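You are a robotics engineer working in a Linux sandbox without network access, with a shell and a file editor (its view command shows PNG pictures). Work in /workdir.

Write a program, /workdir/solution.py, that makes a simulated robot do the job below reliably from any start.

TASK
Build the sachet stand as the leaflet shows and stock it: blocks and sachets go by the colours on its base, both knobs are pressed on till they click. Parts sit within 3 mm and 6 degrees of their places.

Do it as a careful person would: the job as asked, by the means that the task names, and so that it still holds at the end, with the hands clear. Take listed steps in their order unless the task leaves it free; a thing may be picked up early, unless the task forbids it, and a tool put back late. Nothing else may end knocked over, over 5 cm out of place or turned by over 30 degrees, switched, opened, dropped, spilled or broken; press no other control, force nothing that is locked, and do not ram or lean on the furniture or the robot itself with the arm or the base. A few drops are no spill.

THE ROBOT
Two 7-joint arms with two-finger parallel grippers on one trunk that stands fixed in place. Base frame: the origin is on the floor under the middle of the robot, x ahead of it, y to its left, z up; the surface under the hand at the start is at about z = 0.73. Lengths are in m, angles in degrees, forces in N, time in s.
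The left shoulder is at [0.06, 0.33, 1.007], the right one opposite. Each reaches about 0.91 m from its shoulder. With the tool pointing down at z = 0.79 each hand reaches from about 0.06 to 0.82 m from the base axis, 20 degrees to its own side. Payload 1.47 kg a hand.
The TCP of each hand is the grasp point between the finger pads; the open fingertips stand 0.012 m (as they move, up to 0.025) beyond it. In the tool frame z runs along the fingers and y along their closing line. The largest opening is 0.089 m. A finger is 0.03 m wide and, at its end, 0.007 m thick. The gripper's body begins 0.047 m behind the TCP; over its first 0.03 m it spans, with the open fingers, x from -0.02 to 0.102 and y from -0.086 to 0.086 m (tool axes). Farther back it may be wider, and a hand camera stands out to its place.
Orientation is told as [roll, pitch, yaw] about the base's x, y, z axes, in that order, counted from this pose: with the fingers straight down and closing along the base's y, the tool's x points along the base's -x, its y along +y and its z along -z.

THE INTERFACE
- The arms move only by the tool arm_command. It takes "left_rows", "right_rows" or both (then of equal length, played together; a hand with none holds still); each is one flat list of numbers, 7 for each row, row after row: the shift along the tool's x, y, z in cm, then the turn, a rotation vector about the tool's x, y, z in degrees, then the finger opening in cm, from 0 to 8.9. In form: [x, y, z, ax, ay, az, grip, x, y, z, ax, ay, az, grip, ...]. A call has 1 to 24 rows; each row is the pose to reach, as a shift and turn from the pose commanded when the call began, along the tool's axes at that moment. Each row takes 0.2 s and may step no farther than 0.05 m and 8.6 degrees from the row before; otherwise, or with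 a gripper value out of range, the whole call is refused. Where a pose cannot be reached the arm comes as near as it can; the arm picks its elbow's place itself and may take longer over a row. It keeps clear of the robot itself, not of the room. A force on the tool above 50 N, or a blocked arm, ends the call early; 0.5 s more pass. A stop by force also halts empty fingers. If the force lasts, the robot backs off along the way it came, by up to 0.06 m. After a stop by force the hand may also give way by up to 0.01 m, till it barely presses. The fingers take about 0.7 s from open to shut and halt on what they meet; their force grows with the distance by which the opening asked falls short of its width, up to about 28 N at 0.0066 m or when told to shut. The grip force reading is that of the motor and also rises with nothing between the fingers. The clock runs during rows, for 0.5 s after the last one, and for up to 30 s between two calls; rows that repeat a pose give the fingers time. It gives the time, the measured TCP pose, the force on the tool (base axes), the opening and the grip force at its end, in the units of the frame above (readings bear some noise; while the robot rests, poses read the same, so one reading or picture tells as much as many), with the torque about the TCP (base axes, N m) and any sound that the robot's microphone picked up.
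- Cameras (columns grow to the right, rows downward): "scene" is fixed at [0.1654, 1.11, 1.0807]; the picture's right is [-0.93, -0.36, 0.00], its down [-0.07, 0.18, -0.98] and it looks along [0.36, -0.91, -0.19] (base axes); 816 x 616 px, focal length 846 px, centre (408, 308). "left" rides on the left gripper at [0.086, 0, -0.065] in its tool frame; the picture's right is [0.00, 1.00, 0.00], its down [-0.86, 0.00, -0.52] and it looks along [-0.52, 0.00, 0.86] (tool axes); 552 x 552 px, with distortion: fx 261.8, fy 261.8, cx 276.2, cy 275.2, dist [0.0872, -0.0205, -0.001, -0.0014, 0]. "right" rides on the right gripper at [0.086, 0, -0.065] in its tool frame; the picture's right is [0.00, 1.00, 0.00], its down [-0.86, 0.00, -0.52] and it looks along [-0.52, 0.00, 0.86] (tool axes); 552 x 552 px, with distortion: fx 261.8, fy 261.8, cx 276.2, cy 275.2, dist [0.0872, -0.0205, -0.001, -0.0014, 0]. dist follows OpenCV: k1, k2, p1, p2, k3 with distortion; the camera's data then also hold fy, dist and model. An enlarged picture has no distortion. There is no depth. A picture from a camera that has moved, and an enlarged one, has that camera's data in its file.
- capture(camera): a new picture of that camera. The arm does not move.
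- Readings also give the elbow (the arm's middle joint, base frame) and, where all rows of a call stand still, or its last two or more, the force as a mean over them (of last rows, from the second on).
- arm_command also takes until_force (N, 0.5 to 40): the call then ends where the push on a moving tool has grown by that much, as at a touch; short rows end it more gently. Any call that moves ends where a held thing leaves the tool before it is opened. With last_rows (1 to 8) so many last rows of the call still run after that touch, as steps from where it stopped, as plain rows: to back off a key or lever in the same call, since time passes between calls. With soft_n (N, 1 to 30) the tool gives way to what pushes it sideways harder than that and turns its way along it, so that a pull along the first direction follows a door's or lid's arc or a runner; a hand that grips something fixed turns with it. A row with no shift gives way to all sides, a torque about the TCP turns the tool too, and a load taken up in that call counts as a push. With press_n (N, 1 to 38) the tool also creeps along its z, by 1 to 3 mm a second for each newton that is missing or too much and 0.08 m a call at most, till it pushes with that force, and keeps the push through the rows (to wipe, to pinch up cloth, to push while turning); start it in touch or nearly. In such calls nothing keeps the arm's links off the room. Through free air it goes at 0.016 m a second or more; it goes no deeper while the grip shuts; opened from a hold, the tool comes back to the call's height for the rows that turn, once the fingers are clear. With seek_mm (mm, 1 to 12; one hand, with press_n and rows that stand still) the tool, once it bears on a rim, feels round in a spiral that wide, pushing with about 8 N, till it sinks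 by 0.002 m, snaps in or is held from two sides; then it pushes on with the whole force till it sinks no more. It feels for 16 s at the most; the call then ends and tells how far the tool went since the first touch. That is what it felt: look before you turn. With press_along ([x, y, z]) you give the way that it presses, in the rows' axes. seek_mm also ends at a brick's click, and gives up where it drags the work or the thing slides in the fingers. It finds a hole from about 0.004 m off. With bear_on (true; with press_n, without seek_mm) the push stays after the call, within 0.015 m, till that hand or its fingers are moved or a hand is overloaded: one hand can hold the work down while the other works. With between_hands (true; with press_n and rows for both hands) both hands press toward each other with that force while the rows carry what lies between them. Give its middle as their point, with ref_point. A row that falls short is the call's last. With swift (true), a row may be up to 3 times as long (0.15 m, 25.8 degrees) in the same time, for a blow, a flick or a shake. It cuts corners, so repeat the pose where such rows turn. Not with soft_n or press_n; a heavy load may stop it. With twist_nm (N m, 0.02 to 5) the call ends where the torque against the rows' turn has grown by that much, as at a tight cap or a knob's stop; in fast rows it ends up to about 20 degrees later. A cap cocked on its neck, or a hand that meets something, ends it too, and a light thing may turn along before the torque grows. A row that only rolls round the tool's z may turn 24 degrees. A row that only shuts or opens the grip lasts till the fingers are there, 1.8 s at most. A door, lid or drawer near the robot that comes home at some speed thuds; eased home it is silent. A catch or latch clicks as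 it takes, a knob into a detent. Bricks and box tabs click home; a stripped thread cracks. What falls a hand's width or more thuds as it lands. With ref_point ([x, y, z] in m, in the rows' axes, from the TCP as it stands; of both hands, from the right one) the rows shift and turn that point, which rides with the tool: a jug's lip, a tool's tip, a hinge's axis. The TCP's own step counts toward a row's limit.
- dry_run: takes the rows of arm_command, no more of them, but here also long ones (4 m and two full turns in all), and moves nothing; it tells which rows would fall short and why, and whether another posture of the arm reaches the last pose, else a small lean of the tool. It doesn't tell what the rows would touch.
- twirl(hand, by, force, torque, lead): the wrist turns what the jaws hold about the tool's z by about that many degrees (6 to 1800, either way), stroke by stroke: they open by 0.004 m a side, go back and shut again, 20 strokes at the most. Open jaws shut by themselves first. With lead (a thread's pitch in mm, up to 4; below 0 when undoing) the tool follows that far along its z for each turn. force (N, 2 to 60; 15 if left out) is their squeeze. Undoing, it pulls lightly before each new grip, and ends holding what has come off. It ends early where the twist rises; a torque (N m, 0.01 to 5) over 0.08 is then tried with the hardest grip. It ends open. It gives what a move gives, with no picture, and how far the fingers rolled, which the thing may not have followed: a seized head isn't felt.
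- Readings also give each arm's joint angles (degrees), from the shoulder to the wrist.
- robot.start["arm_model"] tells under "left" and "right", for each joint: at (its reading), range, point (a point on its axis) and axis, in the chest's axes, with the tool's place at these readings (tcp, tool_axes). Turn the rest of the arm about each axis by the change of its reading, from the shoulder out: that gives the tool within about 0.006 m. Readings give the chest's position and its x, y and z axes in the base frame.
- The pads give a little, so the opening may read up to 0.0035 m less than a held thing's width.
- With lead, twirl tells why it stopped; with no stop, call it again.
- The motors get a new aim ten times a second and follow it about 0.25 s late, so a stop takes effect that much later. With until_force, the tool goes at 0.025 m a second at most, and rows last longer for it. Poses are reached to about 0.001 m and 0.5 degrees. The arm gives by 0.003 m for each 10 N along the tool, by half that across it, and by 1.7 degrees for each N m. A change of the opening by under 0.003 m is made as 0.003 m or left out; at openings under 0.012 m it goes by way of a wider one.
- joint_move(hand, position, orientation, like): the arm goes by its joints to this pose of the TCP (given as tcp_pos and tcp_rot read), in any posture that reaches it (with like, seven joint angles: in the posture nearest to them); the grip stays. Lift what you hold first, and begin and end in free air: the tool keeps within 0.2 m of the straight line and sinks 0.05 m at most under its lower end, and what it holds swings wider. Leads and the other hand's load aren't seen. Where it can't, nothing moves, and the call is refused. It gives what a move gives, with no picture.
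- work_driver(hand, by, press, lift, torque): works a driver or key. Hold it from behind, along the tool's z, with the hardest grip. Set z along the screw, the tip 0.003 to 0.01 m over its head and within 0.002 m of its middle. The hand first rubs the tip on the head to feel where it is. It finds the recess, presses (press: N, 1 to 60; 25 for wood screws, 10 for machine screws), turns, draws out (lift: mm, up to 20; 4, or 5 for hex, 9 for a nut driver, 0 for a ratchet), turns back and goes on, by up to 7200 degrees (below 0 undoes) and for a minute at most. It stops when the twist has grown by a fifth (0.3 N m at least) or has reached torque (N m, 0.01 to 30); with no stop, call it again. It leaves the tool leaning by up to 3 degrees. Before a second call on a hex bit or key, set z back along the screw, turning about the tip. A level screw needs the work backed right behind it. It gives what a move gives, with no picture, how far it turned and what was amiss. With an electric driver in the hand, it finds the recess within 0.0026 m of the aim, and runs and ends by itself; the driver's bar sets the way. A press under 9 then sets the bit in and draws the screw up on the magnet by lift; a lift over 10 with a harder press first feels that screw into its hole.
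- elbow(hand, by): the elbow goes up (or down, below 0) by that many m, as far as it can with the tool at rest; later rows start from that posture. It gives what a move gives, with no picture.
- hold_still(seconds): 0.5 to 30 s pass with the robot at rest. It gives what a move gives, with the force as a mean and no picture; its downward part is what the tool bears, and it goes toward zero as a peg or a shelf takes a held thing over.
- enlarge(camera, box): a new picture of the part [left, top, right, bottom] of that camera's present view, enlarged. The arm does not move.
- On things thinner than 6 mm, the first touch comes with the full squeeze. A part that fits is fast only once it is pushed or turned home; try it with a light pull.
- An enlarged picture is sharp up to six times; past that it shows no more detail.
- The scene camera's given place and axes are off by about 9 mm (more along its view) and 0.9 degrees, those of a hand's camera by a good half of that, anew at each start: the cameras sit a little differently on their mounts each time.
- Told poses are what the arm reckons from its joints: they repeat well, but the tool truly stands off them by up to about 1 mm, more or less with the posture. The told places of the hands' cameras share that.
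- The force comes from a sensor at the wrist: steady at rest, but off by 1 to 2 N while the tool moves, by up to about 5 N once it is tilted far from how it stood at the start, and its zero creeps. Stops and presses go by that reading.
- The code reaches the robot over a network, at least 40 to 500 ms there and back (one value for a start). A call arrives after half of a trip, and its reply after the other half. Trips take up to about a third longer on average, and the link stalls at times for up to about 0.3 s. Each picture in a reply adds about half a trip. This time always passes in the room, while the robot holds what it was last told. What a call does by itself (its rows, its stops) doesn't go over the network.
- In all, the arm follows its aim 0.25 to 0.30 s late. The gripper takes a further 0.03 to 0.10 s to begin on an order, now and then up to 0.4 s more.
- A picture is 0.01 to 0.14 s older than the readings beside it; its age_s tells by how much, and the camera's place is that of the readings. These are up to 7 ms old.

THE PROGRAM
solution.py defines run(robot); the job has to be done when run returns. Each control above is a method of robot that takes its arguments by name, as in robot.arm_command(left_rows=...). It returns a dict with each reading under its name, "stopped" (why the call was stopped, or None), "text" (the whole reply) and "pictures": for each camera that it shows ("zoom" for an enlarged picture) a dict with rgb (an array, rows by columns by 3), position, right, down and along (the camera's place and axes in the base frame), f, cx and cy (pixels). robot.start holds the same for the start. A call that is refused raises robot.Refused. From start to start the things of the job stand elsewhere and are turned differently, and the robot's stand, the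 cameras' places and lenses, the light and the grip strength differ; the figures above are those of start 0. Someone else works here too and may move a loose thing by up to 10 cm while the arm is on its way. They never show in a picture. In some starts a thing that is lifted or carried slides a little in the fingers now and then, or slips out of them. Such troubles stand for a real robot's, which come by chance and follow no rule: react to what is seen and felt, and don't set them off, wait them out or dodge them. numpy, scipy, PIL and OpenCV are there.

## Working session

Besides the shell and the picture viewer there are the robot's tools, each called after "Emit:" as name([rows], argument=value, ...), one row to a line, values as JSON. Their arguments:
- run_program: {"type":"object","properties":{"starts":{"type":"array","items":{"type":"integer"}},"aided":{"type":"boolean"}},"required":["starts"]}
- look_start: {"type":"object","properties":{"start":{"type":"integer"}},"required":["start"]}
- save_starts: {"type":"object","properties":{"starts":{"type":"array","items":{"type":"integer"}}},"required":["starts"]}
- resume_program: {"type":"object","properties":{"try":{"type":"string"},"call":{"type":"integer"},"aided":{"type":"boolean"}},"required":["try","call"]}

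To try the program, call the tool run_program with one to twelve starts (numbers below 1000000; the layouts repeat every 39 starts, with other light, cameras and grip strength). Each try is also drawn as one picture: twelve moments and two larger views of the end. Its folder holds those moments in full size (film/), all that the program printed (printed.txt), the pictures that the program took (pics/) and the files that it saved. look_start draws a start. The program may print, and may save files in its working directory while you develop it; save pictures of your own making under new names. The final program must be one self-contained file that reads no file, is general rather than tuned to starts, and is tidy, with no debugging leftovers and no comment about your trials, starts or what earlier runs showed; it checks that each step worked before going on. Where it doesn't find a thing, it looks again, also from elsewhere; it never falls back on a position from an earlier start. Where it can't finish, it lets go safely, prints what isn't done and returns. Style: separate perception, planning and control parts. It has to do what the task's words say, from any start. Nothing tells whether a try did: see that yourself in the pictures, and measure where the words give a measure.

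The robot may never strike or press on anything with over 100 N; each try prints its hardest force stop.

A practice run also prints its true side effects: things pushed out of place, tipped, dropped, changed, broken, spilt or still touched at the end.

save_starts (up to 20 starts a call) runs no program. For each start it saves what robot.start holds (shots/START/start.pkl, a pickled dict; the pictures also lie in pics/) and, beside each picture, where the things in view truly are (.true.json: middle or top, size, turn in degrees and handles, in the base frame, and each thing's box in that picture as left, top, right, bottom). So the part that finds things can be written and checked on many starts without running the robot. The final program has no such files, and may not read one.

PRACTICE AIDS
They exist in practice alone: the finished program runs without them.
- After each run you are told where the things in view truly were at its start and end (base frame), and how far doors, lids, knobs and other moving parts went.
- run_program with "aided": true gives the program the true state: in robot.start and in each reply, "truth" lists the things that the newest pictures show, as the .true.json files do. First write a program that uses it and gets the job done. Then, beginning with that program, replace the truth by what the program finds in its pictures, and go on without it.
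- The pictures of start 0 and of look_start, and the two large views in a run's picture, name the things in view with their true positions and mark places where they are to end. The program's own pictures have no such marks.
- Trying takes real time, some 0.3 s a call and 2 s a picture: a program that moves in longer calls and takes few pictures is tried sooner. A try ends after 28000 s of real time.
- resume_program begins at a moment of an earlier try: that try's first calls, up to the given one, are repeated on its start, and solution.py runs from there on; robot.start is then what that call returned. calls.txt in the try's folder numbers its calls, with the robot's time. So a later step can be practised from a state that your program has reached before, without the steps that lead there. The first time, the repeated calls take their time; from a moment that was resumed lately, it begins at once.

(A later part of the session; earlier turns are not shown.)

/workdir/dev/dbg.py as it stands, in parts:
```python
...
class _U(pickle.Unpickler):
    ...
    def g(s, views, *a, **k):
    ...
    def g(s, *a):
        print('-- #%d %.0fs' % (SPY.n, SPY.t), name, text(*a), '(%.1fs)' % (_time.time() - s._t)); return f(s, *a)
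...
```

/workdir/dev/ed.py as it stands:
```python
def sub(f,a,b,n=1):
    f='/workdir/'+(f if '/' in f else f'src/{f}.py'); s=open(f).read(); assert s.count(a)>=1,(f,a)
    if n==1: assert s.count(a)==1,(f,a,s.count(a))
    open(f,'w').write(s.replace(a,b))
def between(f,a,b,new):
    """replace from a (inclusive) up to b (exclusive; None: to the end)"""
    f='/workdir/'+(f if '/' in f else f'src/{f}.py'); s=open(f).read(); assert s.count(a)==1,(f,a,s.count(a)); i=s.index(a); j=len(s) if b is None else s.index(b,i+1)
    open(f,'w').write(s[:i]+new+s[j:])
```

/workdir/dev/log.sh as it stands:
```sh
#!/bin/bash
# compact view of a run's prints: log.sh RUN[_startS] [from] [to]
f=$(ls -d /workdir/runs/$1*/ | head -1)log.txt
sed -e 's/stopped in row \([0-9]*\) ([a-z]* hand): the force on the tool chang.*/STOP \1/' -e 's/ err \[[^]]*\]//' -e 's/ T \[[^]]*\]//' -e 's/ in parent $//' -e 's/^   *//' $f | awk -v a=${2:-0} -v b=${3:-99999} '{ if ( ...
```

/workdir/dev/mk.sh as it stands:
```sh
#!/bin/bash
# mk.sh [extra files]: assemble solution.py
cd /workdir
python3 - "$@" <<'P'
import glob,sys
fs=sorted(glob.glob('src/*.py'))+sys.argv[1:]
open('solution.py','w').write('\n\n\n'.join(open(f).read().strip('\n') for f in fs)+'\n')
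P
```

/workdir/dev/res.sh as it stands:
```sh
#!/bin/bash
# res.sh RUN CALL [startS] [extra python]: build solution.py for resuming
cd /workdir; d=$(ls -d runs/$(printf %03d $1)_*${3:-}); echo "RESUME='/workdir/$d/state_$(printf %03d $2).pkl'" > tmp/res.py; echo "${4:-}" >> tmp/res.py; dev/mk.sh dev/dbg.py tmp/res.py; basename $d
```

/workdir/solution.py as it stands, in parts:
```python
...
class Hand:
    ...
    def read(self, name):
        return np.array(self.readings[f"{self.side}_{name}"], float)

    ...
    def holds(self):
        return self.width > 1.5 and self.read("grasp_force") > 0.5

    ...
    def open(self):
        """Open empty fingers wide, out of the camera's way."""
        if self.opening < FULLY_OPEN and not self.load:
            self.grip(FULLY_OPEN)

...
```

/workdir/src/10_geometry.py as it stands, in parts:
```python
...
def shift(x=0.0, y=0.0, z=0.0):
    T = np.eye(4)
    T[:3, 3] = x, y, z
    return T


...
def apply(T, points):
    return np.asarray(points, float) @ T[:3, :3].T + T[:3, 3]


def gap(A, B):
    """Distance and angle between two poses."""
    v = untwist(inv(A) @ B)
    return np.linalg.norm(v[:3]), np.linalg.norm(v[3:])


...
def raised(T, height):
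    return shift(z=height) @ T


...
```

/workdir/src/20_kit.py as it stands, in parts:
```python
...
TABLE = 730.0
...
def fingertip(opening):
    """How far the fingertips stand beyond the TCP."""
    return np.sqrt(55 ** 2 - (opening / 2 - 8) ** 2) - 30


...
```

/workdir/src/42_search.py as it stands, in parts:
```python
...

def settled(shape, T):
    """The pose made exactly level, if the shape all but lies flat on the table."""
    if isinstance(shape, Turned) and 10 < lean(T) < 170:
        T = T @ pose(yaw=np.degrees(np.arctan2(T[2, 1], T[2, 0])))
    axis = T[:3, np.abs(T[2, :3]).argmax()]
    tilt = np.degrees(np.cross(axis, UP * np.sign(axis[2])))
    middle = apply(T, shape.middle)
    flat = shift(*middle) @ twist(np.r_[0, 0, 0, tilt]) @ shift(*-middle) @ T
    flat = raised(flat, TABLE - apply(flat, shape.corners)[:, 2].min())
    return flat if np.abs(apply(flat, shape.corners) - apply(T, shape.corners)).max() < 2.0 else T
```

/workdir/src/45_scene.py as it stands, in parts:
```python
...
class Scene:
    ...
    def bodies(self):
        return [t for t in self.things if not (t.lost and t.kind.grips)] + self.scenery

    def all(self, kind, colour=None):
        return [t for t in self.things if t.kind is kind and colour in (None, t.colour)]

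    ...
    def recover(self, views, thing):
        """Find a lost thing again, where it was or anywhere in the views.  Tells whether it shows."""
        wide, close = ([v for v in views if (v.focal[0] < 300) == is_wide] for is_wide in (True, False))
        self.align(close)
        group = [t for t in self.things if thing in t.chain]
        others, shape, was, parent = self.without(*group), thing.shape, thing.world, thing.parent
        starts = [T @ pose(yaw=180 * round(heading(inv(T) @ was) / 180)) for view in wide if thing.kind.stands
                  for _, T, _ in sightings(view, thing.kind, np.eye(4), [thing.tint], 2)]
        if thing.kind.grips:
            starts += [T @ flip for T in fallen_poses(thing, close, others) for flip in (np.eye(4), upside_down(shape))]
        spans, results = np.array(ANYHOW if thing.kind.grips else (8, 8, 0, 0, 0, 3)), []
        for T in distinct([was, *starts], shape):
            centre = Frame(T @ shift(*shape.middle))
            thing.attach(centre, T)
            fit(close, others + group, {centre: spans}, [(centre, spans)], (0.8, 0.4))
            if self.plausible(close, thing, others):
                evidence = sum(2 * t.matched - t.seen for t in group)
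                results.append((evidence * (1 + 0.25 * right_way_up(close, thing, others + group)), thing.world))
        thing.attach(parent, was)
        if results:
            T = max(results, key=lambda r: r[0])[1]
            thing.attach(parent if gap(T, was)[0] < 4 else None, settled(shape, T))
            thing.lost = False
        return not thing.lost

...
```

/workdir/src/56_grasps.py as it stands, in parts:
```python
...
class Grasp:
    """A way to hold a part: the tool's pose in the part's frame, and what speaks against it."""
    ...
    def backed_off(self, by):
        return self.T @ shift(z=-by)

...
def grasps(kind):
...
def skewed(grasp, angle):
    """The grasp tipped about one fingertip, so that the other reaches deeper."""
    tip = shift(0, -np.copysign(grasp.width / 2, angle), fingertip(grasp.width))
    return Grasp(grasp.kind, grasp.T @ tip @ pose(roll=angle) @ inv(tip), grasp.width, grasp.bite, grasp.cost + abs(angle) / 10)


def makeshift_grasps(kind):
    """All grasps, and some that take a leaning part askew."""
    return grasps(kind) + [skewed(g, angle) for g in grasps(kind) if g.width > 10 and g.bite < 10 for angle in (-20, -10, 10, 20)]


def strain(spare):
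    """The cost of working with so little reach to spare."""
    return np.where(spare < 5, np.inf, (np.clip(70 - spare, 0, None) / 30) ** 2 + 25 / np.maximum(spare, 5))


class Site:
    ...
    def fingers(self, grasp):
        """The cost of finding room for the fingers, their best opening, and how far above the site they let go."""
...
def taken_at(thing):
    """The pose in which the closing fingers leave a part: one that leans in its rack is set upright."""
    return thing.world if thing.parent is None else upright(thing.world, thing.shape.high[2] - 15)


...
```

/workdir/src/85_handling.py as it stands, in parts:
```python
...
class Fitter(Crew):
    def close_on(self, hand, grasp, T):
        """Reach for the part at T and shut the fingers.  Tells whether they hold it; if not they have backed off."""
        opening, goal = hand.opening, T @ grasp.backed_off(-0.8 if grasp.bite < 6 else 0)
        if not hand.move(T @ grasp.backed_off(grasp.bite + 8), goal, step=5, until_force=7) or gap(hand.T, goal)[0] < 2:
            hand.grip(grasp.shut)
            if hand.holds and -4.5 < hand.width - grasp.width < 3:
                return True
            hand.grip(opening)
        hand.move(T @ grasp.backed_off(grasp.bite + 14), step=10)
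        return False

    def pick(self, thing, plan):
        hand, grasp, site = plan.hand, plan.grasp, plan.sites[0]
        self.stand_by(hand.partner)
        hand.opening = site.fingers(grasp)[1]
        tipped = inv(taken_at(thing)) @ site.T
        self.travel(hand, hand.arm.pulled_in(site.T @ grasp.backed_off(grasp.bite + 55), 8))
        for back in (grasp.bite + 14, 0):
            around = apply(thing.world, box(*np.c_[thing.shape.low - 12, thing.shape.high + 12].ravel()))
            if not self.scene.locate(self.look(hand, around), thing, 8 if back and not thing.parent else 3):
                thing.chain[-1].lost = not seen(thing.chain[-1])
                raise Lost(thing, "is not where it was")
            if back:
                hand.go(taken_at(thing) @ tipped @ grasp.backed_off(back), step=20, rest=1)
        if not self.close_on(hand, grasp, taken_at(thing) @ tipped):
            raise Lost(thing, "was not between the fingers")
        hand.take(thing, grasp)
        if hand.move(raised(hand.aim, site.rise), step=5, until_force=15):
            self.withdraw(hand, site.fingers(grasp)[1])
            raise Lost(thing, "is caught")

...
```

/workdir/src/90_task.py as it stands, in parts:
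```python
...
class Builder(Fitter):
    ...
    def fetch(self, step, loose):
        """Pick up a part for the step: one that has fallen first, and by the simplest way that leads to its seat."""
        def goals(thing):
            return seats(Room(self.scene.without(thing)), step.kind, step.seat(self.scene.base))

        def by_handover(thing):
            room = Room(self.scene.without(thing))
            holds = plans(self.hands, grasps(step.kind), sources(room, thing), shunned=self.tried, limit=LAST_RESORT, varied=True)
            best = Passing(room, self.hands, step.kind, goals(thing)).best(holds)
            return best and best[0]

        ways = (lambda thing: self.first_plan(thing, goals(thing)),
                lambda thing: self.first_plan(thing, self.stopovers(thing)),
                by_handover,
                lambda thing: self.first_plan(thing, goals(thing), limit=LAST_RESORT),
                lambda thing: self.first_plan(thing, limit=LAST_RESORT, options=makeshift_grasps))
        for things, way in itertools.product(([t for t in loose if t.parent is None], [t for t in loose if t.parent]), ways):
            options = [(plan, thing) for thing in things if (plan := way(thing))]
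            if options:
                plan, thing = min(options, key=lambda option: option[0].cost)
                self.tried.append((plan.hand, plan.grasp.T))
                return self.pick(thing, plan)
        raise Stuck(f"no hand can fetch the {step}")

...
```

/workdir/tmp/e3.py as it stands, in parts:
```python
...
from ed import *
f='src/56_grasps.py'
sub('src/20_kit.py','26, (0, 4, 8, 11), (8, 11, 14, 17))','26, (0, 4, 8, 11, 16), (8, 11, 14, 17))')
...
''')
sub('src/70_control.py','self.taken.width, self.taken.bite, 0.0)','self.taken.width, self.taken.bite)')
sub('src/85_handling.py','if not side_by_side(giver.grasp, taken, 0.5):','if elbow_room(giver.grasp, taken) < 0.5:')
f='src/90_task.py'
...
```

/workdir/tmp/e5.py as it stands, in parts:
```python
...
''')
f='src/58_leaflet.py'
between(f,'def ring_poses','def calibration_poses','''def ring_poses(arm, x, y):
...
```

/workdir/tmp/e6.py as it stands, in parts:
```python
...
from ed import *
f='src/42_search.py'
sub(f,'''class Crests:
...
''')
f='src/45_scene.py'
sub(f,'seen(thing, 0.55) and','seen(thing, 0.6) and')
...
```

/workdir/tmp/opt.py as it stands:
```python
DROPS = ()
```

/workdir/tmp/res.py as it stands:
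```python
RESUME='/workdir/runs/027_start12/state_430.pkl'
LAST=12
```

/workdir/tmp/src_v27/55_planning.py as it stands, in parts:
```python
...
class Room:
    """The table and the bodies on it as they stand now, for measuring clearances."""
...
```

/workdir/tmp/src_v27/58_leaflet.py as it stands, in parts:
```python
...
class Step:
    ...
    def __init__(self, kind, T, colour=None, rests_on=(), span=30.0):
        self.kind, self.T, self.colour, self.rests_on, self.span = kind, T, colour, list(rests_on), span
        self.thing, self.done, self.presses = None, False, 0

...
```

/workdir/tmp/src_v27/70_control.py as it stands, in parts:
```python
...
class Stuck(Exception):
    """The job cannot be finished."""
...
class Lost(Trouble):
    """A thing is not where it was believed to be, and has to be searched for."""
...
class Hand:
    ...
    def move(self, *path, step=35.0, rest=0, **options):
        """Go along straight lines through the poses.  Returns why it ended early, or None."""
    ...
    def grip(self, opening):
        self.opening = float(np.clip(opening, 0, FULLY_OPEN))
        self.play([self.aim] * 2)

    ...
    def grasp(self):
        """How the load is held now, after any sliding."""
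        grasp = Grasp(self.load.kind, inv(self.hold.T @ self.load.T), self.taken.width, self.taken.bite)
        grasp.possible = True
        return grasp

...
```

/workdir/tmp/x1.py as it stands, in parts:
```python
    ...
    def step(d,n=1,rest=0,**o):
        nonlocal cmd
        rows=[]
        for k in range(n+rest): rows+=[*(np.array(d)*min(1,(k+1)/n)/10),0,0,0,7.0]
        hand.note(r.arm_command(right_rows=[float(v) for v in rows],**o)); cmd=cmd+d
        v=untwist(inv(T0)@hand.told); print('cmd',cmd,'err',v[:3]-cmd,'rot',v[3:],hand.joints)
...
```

View /workdir/tmp/m.png

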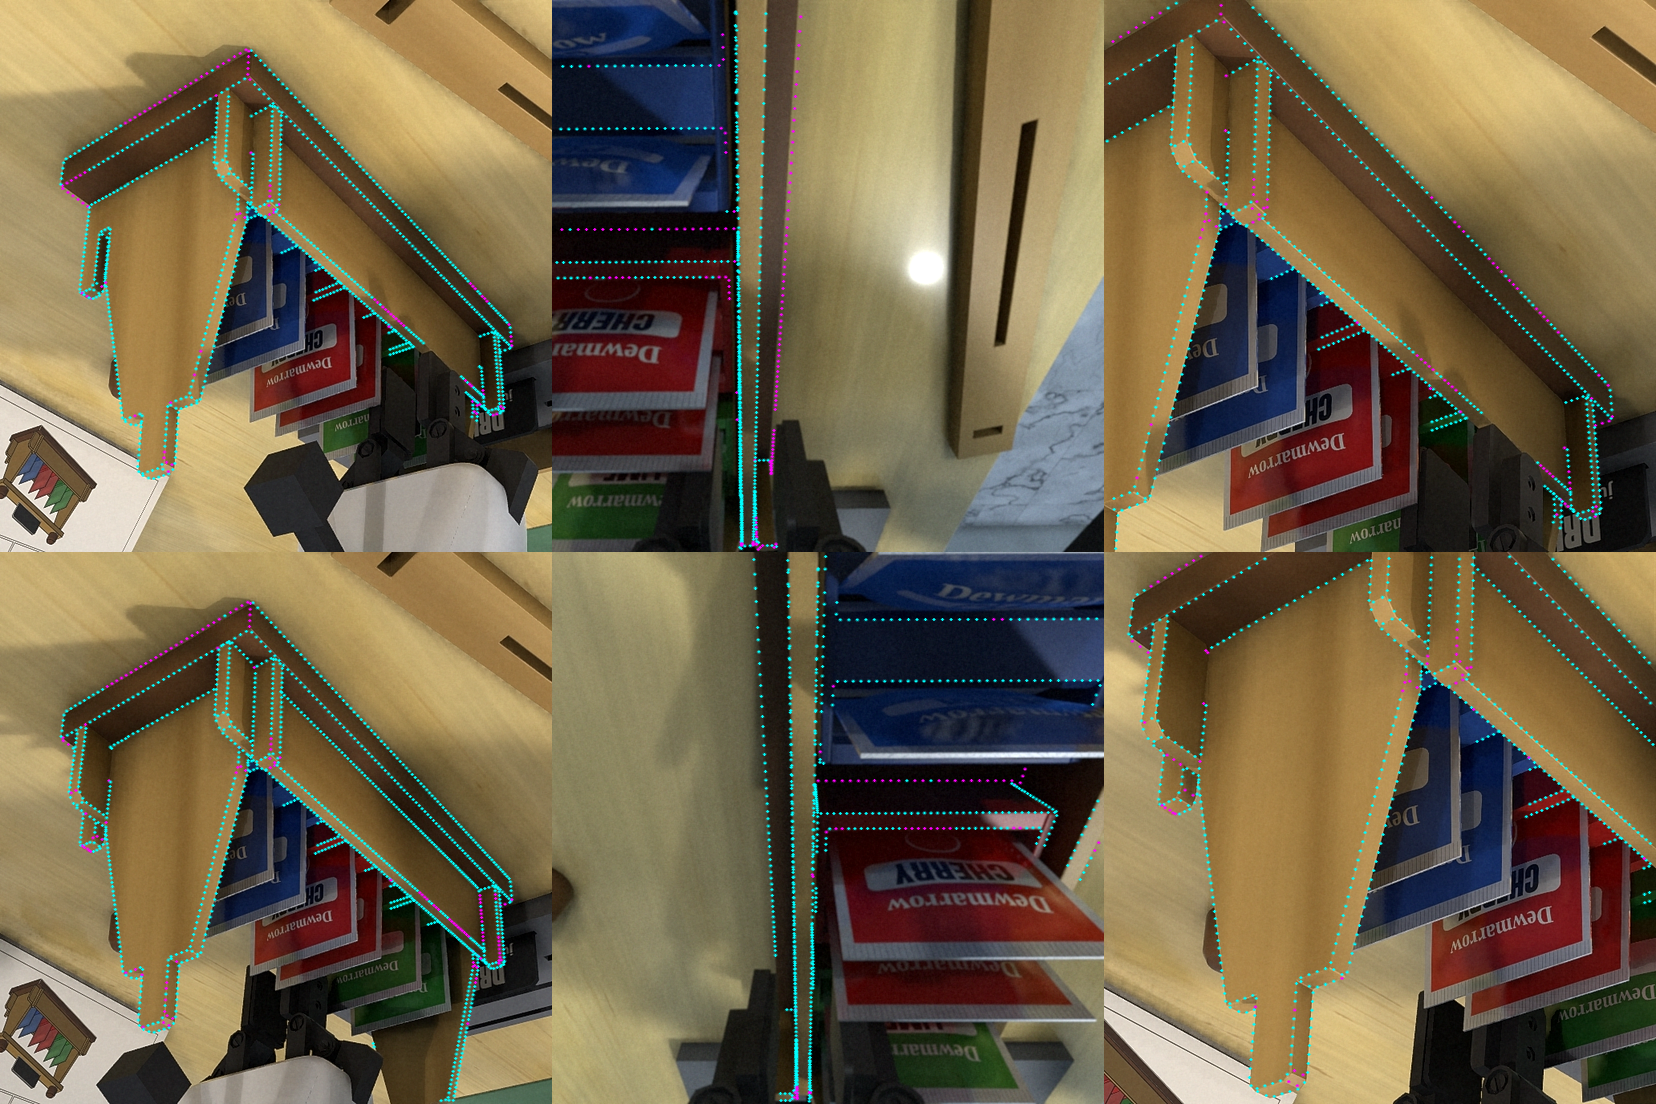

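```bash
cd /workdir && cat > tmp/e.py <<'E'
from ed import *
between('85_handling','    def close_on(self','    def pick(self','''    def close_on(self, hand, grasp, T, feel=False):
        """Reach for the part at T and shut the fingers.  Tells whether they hold it; if not they have backed off.

        With feel, the fingertips first feel for what the part lies on, and then rise by what they grow in shutting.
        """
        opening, goal = hand.opening, T @ grasp.T
        if not hand.move(T @ grasp.backed_off(grasp.bite + 8), goal, step=5, until_force=7) or gap(hand.T, goal)[0] < 2:
            if feel:
                growth = fingertip(grasp.width) - fingertip(opening)
                hand.move(goal @ shift(z=growth + 3), step=0.8, until_force=3)
                hand.move(hand.aim @ shift(z=-max(growth - 1, 0)))
            hand.grip(grasp.shut)
            if hand.holds and -4.5 < hand.width - grasp.width < 3:
                return True
            hand.grip(opening)
        hand.move(T @ grasp.backed_off(grasp.bite + 14), step=10)
        return False

''')
sub('85_handling','''taken_at(thing) @ tipped):
            raise Lost''','''taken_at(thing) @ tipped, grasp.bite < 6):
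            raise Lost''')
sub('42_search','''def settled(shape, T):
    """The pose made exactly level, if the shape all but lies flat on the table."""''','''def settled(shape, T, room):
    """The pose made exactly level, if the shape all but lies flat on the table or on one of the room's bodies."""''')
sub('42_search','''    flat = raised(flat, TABLE - apply(flat, shape.corners)[:, 2].min())
''','''    floors = [TABLE] + [high[2] for low, high in room.bounds if ((low < middle) & (middle < high))[:2].all()]
    flat = raised(flat, min(np.array(floors) - apply(flat, shape.corners)[:, 2].min(), key=abs))
''')
sub('45_scene','settled(shape, T))','settled(shape, T, Room(others)))')
between('56_grasps','def makeshift_grasps(kind):','def strain(spare):','''def makeshift_grasps(kind):
    """All grasps, and some that take a leaning part askew or barely reach it."""
    edgewise = [g for g in grasps(kind) if g.width > 10 and g.bite < 10]
    return (grasps(kind) + [skewed(g, angle) for g in edgewise for angle in (-20, -10, 10, 20)]
            + [Grasp(kind, g.backed_off(2), g.width, g.bite - 2, g.cost + 3) for g in edgewise if g.bite < 4])


''')
sub('90_task','''        raise Stuck(f"no hand can fetch the {step}")''','''        step.dead_ends += 1
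        if step.dead_ends > 2:
            raise Stuck(f"no hand can fetch the {step}")
        raise Lost(loose[0], "seems to be out of reach")''')
sub('58_leaflet','self.thing, self.done, self.presses = None, False, 0','self.thing, self.done, self.presses, self.dead_ends = None, False, 0, 0')
E
./py tmp/e.py; ls runs/029_start25/state_4[3-9]*; dev/res.sh 29 437 start25 "Step.dead_ends=0"
```

```text
runs/029_start25/state_435.pkl
runs/029_start25/state_457.pkl
runs/029_start25/state_465.pkl
runs/029_start25/state_485.pkl
runs/029_start25/state_493.pkl
029_start25
```

```bash
cd /workdir && dev/res.sh 29 435 start25 "Step.dead_ends=0"; dev/log.sh 029_start25 425 437 | cut -c1-200
```

```text
029_start25
fit_425_inspect 0.6s base:278/0.80 end_board:158/0.89 end_board:273/0.90 side_rail:66/0.83 side_rail:316/0.93 red_block:24/1.00 green_block:25/1.00 blue_block:22/1.00 top_bar:734/0.96 knob:291/0.89 Tr
at (565.0 72.9 884.0 | 0.0 -0.1 -35.0) in parent (105.6 -0.0 154.0 | -0.1 -0.1 -119.9)
fitted: knob
== #425 742s sign left tilt 10 w4 bite 26 at (-40 0 45) z(0.17 -0.00 -0.98) open 22 cost 2.5 sites 2 (0.6s)
fit_430_locate 0.1s rack_of_boards:177/0.77 sign:122/0.93 True
at (545.3 133.7 735.3 | 0.1 0.1 0.1) in parent (-0.1 -57.2 5.0 | 0.1 0.0 0.0)
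fit_432_locate 0.1s rack_of_boards:189/0.76 sign:120/0.97 True
at (545.3 133.8 735.5 | -0.1 0.1 0.1) in parent (0.1 -57.3 5.0 | -0.0 0.0 0.1)
#433 762s l [503.2 134.6 782.3] F [-0.3, -0.4, 0.1] w 0.0216  
#434 shut w 3.9 f 22.7 F [-0.7 -0.7  0.1]
#435 766s l [503.  134.1 802.7] F [-0.4, 0.2, 0.1] w 0.0039  
the sign slipped out of the fingers
-- #435 766s search sign from [544.51 133.95 779.89] (0.0s)
#436 768s l [ 614.5  169.3 1011.9] F [-0.6, -0.2, -0.2] w 0.0 STOP 10 (left hand): the held thing left the tool; the commanded pose is now the measured  {'heard': 'thud'}
```

Emit:
resume_program(try="029_start25", call=435)

```text
start 25: the program ran to its end; ended at 889 s after 67 calls; force stops 0; side effects: none; picture: runs/030_start25/film.png
truly, at the start (base frame, m): stand base middle [0.556, -0.032, 0.738], turned -95.0 degrees; end board middle [0.477, 0.172, 0.816], turned 0.0 degrees; side rail middle [0.545, 0.248, 0.755], turned 0.0 degrees; end board middle [0.613, 0.172, 0.816], turned 0.0 degrees; side rail middle [0.545, 0.21, 0.755], turned 0.0 degrees; top bar middle [0.411, -0.048, 0.736], turned -90.0 degrees; drinks sign middle [0.545, 0.134, 0.758], turned 0.0 degrees; sachet block middle [0.715, -0.235, 0.748], turned 172.0 degrees; lime sachet middle [0.53, -0.335, 0.775], turned -90.0 degrees; lime sachet middle [0.632, -0.335, 0.775], turned -90.0 degrees; sachet block middle [0.42, -0.218, 0.748], turned -5.0 degrees; cherry sachet middle [0.459, -0.335, 0.775], turned -90.0 degrees; cherry sachet middle [0.561, -0.335, 0.775], turned -90.0 degrees; sachet block middle [0.545, -0.222, 0.748], turned -28.0 degrees; plum sachet middle [0.493, -0.335, 0.775], turned -90.0 degrees; plum sachet middle [0.595, -0.335,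 0.775], turned -90.0 degrees
truly, at the end (base frame, m): stand base middle [0.556, -0.032, 0.738], turned -95.0 degrees; end board middle [0.547, -0.136, 0.817], turned -5.0 degrees; side rail middle [0.514, -0.028, 0.766], turned 85.0 degrees; end board middle [0.565, 0.073, 0.817], turned -5.0 degrees; side rail middle [0.598, -0.035, 0.766], turned -95.0 degrees; top bar middle [0.556, -0.031, 0.877], turned -95.0 degrees; drinks sign middle [0.556, -0.031, 0.898], turned -95.0 degrees; sachet block middle [0.562, 0.034, 0.759], turned 175.0 degrees; lime sachet middle [0.561, 0.019, 0.786], turned -5.0 degrees; lime sachet middle [0.564, 0.046, 0.786], turned -5.0 degrees; sachet block middle [0.556, -0.032, 0.759], turned -5.0 degrees; cherry sachet middle [0.555, -0.044, 0.786], turned -5.0 degrees; cherry sachet middle [0.557, -0.02, 0.786], turned -5.0 degrees; sachet block middle [0.55, -0.098, 0.759], turned -5.0 degrees; plum sachet middle [0.549, -0.11, 0.786], turned -5.0 degrees; plum sachet middle [0.551, -0.085, 0.786], turned -4.0 degrees
END calls 502 sim 888.5 real 87 waiting 73 | fitted 1
```

```bash
cd /workdir && dev/log.sh 030 | cut -c1-200; grep -h -B3 "slipped" runs/029_*/log.txt | cut -c1-170; sed -n '433,438p' runs/029_start25/calls.txt
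```

```text
-- #435 0s search sign from [544.51 133.95 779.89] (0.0s)
#436 768s l [ 614.6  168.9 1012.5] F [-0.5, 0.4, 0.0] w 0.0 STOP 10 (left hand): the held thing left the tool; the commanded pose is now the measured  {'heard': 'thud'}
fit_457_recover 6.2s  True
at (642.0 141.3 747.6 | 8.5 123.2 123.2)
== #457 797s sign left tilt 0 w47 bite 3 at (14 22 24) z(0.00 -1.00 0.00) open 65 cost 6.1 sites 1 (0.9s)
fit_459_locate 0.0s sign:164/0.87 True
at (642.6 140.7 747.7 | 8.5 123.2 123.2)
fit_461_locate 0.0s sign:170/0.96 True
at (642.6 140.4 747.9 | 8.5 123.2 123.2)
#462 813s l [630.9 166.3 770.5] F [-0.4, 0.2, -0.1] w 0.0648  
#463 815s l [631.2 166.2 765.3] F [-0.2, 0.1, 2.1] w 0.0648  
#465 shut w 46.8 f 25.4 F [-0.9 -0.9  3. ]
#466 820s l [630.7 166.4 786.7] F [-0.3, 0.4, 0.3] w 0.0468  
-- #466 820s hand_over left gives w47 bite 3 at (14 22 24) z(0.00 -1.00 0.00), taken w4 bite 26 at (-26 0 46) z(0.09 -0.00 -1.00) at (447.2 17.9 1002.4 | 41.7 -21.4 20.2) (0.1s)
fit_473_gauge 0.3s sign:235/0.99 True
hold (-0.6 -0.7 -2.2 | -0.4 -0.0 -0.0) drift (1.1 -0.1 -0.3 | -0.0 0.0 -0.0)
fit_476_gauge 0.3s sign:234/1.00 True
hold (-0.6 -0.7 -2.2 | -0.0 -0.1 -0.0) drift (1.2 -0.3 -0.2 | -0.0 0.0 -0.0)
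#477 844s r [ 412.5  -18.2 1023.8] F [0.0, 0.0, 0.6] w 0.0183  
#478 shut w 3.9 f 22.9 F [-0.3  0.2  0.7]
-- #483 858s insert right tilt 5 open/drop (16, 0) cost 0.2 (0.0s)
fit_487_measure 1.0s base:374/0.80 sign:421/0.88 end_board:319/0.90 end_board:216/0.88 side_rail:155/0.92 side_rail:433/0.87 red_block:88/0.97 green_block:29/1.00 blue_block:91/0.91 top_bar:1028/0.96 
miss (-0.5 -0.8 31.8 | -0.5 -0.0 -0.0) hold (-0.5 0.8 0.3 | -0.4 0.1 -0.4) drift (-0.3 0.2 0.7 | -0.3 -0.0 0.1) (-0.0 -0.1 -0.8 | 0.0 0.3 -0.1) base (556.4 -32.1 730.0 | -0.0 -0.0 84.9)
#488 866s r [553.  -56.3 934.1] F [-0.3, -0.1, 0.3] w 0.0039  
fit_492_measure 3.5s base:500/0.85 sign:516/0.84 end_board:347/0.89 end_board:233/0.90 side_rail:253/0.98 side_rail:566/0.91 red_block:126/0.98 green_block:88/0.93 blue_block:137/0.94 top_bar:1088/0.9
miss (0.6 -0.2 12.5 | -0.3 -0.1 0.0) hold (-0.5 0.8 0.1 | -0.6 0.2 -0.5) drift (-0.2 0.1 0.9 | -0.3 -0.1 0.1) (-0.3 -0.0 -0.8 | 0.0 0.3 -0.1) base (556.4 -32.1 730.0 | -0.0 -0.0 84.9)
#493 875s r [552.8 -55.4 922. ] F [-0.4, -0.4, 1.1] w 0.0039 STOP 16  
low (1.5 0.1 0.4 | -0.2 -0.2 0.0)
fit_498_inspect 0.7s base:379/0.83 sign:419/0.89 end_board:267/0.92 end_board:225/0.88 side_rail:152/0.91 side_rail:427/0.85 red_block:90/0.99 green_block:33/1.00 blue_block:97/0.95 top_bar:877/0.94 k
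at (555.2 -30.4 875.2 | 0.4 -0.1 85.1) in parent (1.7 1.3 145.2 | 0.2 -0.3 0.2)
fitted: sign
END calls 502 sim 888.5 real 87 waiting 73
   #381 740s l [436.7 129.7 757.7] F [0.3, 0.3, 0.0] w 0.048  
   #382 shut w 30.1 f 28.2 F [0.5 0.1 0. ]
   #383 744s l [437.2 130.1 788.1] F [0.3, 0.4, 0.0] w 0.0 STOP 7 (left hand): the held thing left the tool; the commanded pose is now the measured o 
the top bar slipped out of the fingers
--
   #425 773s l [495.2 234.1 801.9] F [-0.3, -0.4, -0.6] w 0.004  
-- #425 773s insert left tilt 0 open/drop (16, 0) cost 0.1 (0.0s)
   #426 774s l [495.1 234.7 908.2] F [-0.4, -0.4, -0.3] w 0.0 STOP 4 (left hand): the held thing left the tool; the commanded pose is now the measured o 
the sign slipped out of the fingers
--
   #156 333s r [ 693.9 -330.4  855.7] F [-0.3, 0.1, -0.3] w 0.0064  
-- #156 333s insert right tilt 5 open/drop (13.4, 0) cost 0.9 (0.0s)
   #157 337s r [ 676.1 -184.3  942.8] F [-0.1, 0.1, -0.4] w 0.0 STOP 16 (right hand): the held thing left the tool; the commanded pose is now the measured {'heard': 'thud
the blue sachet slipped out of the fingers
--
   #414 764s r [543.5 -17.9 759.2] F [-0.4, 0.7, 0.0] w 0.0483  
   #415 shut w 30.1 f 21.7 F [-0.4  0.6  0.4]
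   #416 768s r [543.6 -18.4 790. ] F [-0.3, 0.6, 0.2] w 0.0 STOP 7 (right hand): the held thing left the tool; the commanded pose is now the measured  
the top bar slipped out of the fingers
--
   #433 762s l [503.2 134.6 782.3] F [-0.3, -0.4, 0.1] w 0.0216  
   #434 shut w 3.9 f 22.7 F [-0.7 -0.7  0.1]
   #435 766s l [503.  134.1 802.7] F [-0.4, 0.2, 0.1] w 0.0039  
the sign slipped out of the fingers
433 762.5 s arm_command
434 764.1 s arm_command
435 765.7 s arm_command
436 768.3 s arm_command
437 771.4 s arm_command
438 773.1 s arm_command
```

```bash
cd /workdir && cat > tmp/e.py <<'E'
from ed import *
sub('70_control','''        return self.width > 1.5 and self.read("grasp_force") > 0.5''','''        return self.read("grasp_force") > 0.5 if self.opening else self.width > 1.5''')
E
./py tmp/e.py; dev/mk.sh dev/dbg.py tmp/opt.py && python3 -c "import ast;ast.parse(open('/workdir/solution.py').read())"; grep -n "holds" src/*.py
```

```text
src/45_scene.py:235:        """Fit a part that is held in mid-air, and the drift of the arm that holds it.  Tells whether it shows."""
src/56_grasps.py:166:    """How one hand holds a part, and the sites at which it takes it or lets it go."""
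src/56_grasps.py:226:    holds = {giver: given, giver.partner: taken}
src/56_grasps.py:227:    left, right = (holds[hand].T for hand in sorted(holds, key=lambda hand: -hand.arm.shoulder[1]))
src/56_grasps.py:236:        pieces = [(given.kind.shape, np.eye(4)), *((gripper_shape(g.width), g.T) for g in holds.values())]
src/56_grasps.py:239:                for hand, g in holds.items() for by in (0, g.bite + 50)):
src/56_grasps.py:264:    def best(self, holds):
src/56_grasps.py:266:        holds = list(itertools.islice(holds, 150))
src/56_grasps.py:269:            for hold in holds[:count]:
src/70_control.py:108:    def holds(self):
src/70_control.py:112:        if self.load and not self.holds:
src/85_handling.py:18:            if hand.holds and -4.5 < hand.width - grasp.width < 3:
src/90_task.py:54:            holds = plans(self.hands, grasps(step.kind), sources(room, thing), shunned=self.tried, limit=LAST_RESORT, varied=True)
src/90_task.py:55:            best = Passing(room, self.hands, step.kind, goals(thing)).best(holds)
```

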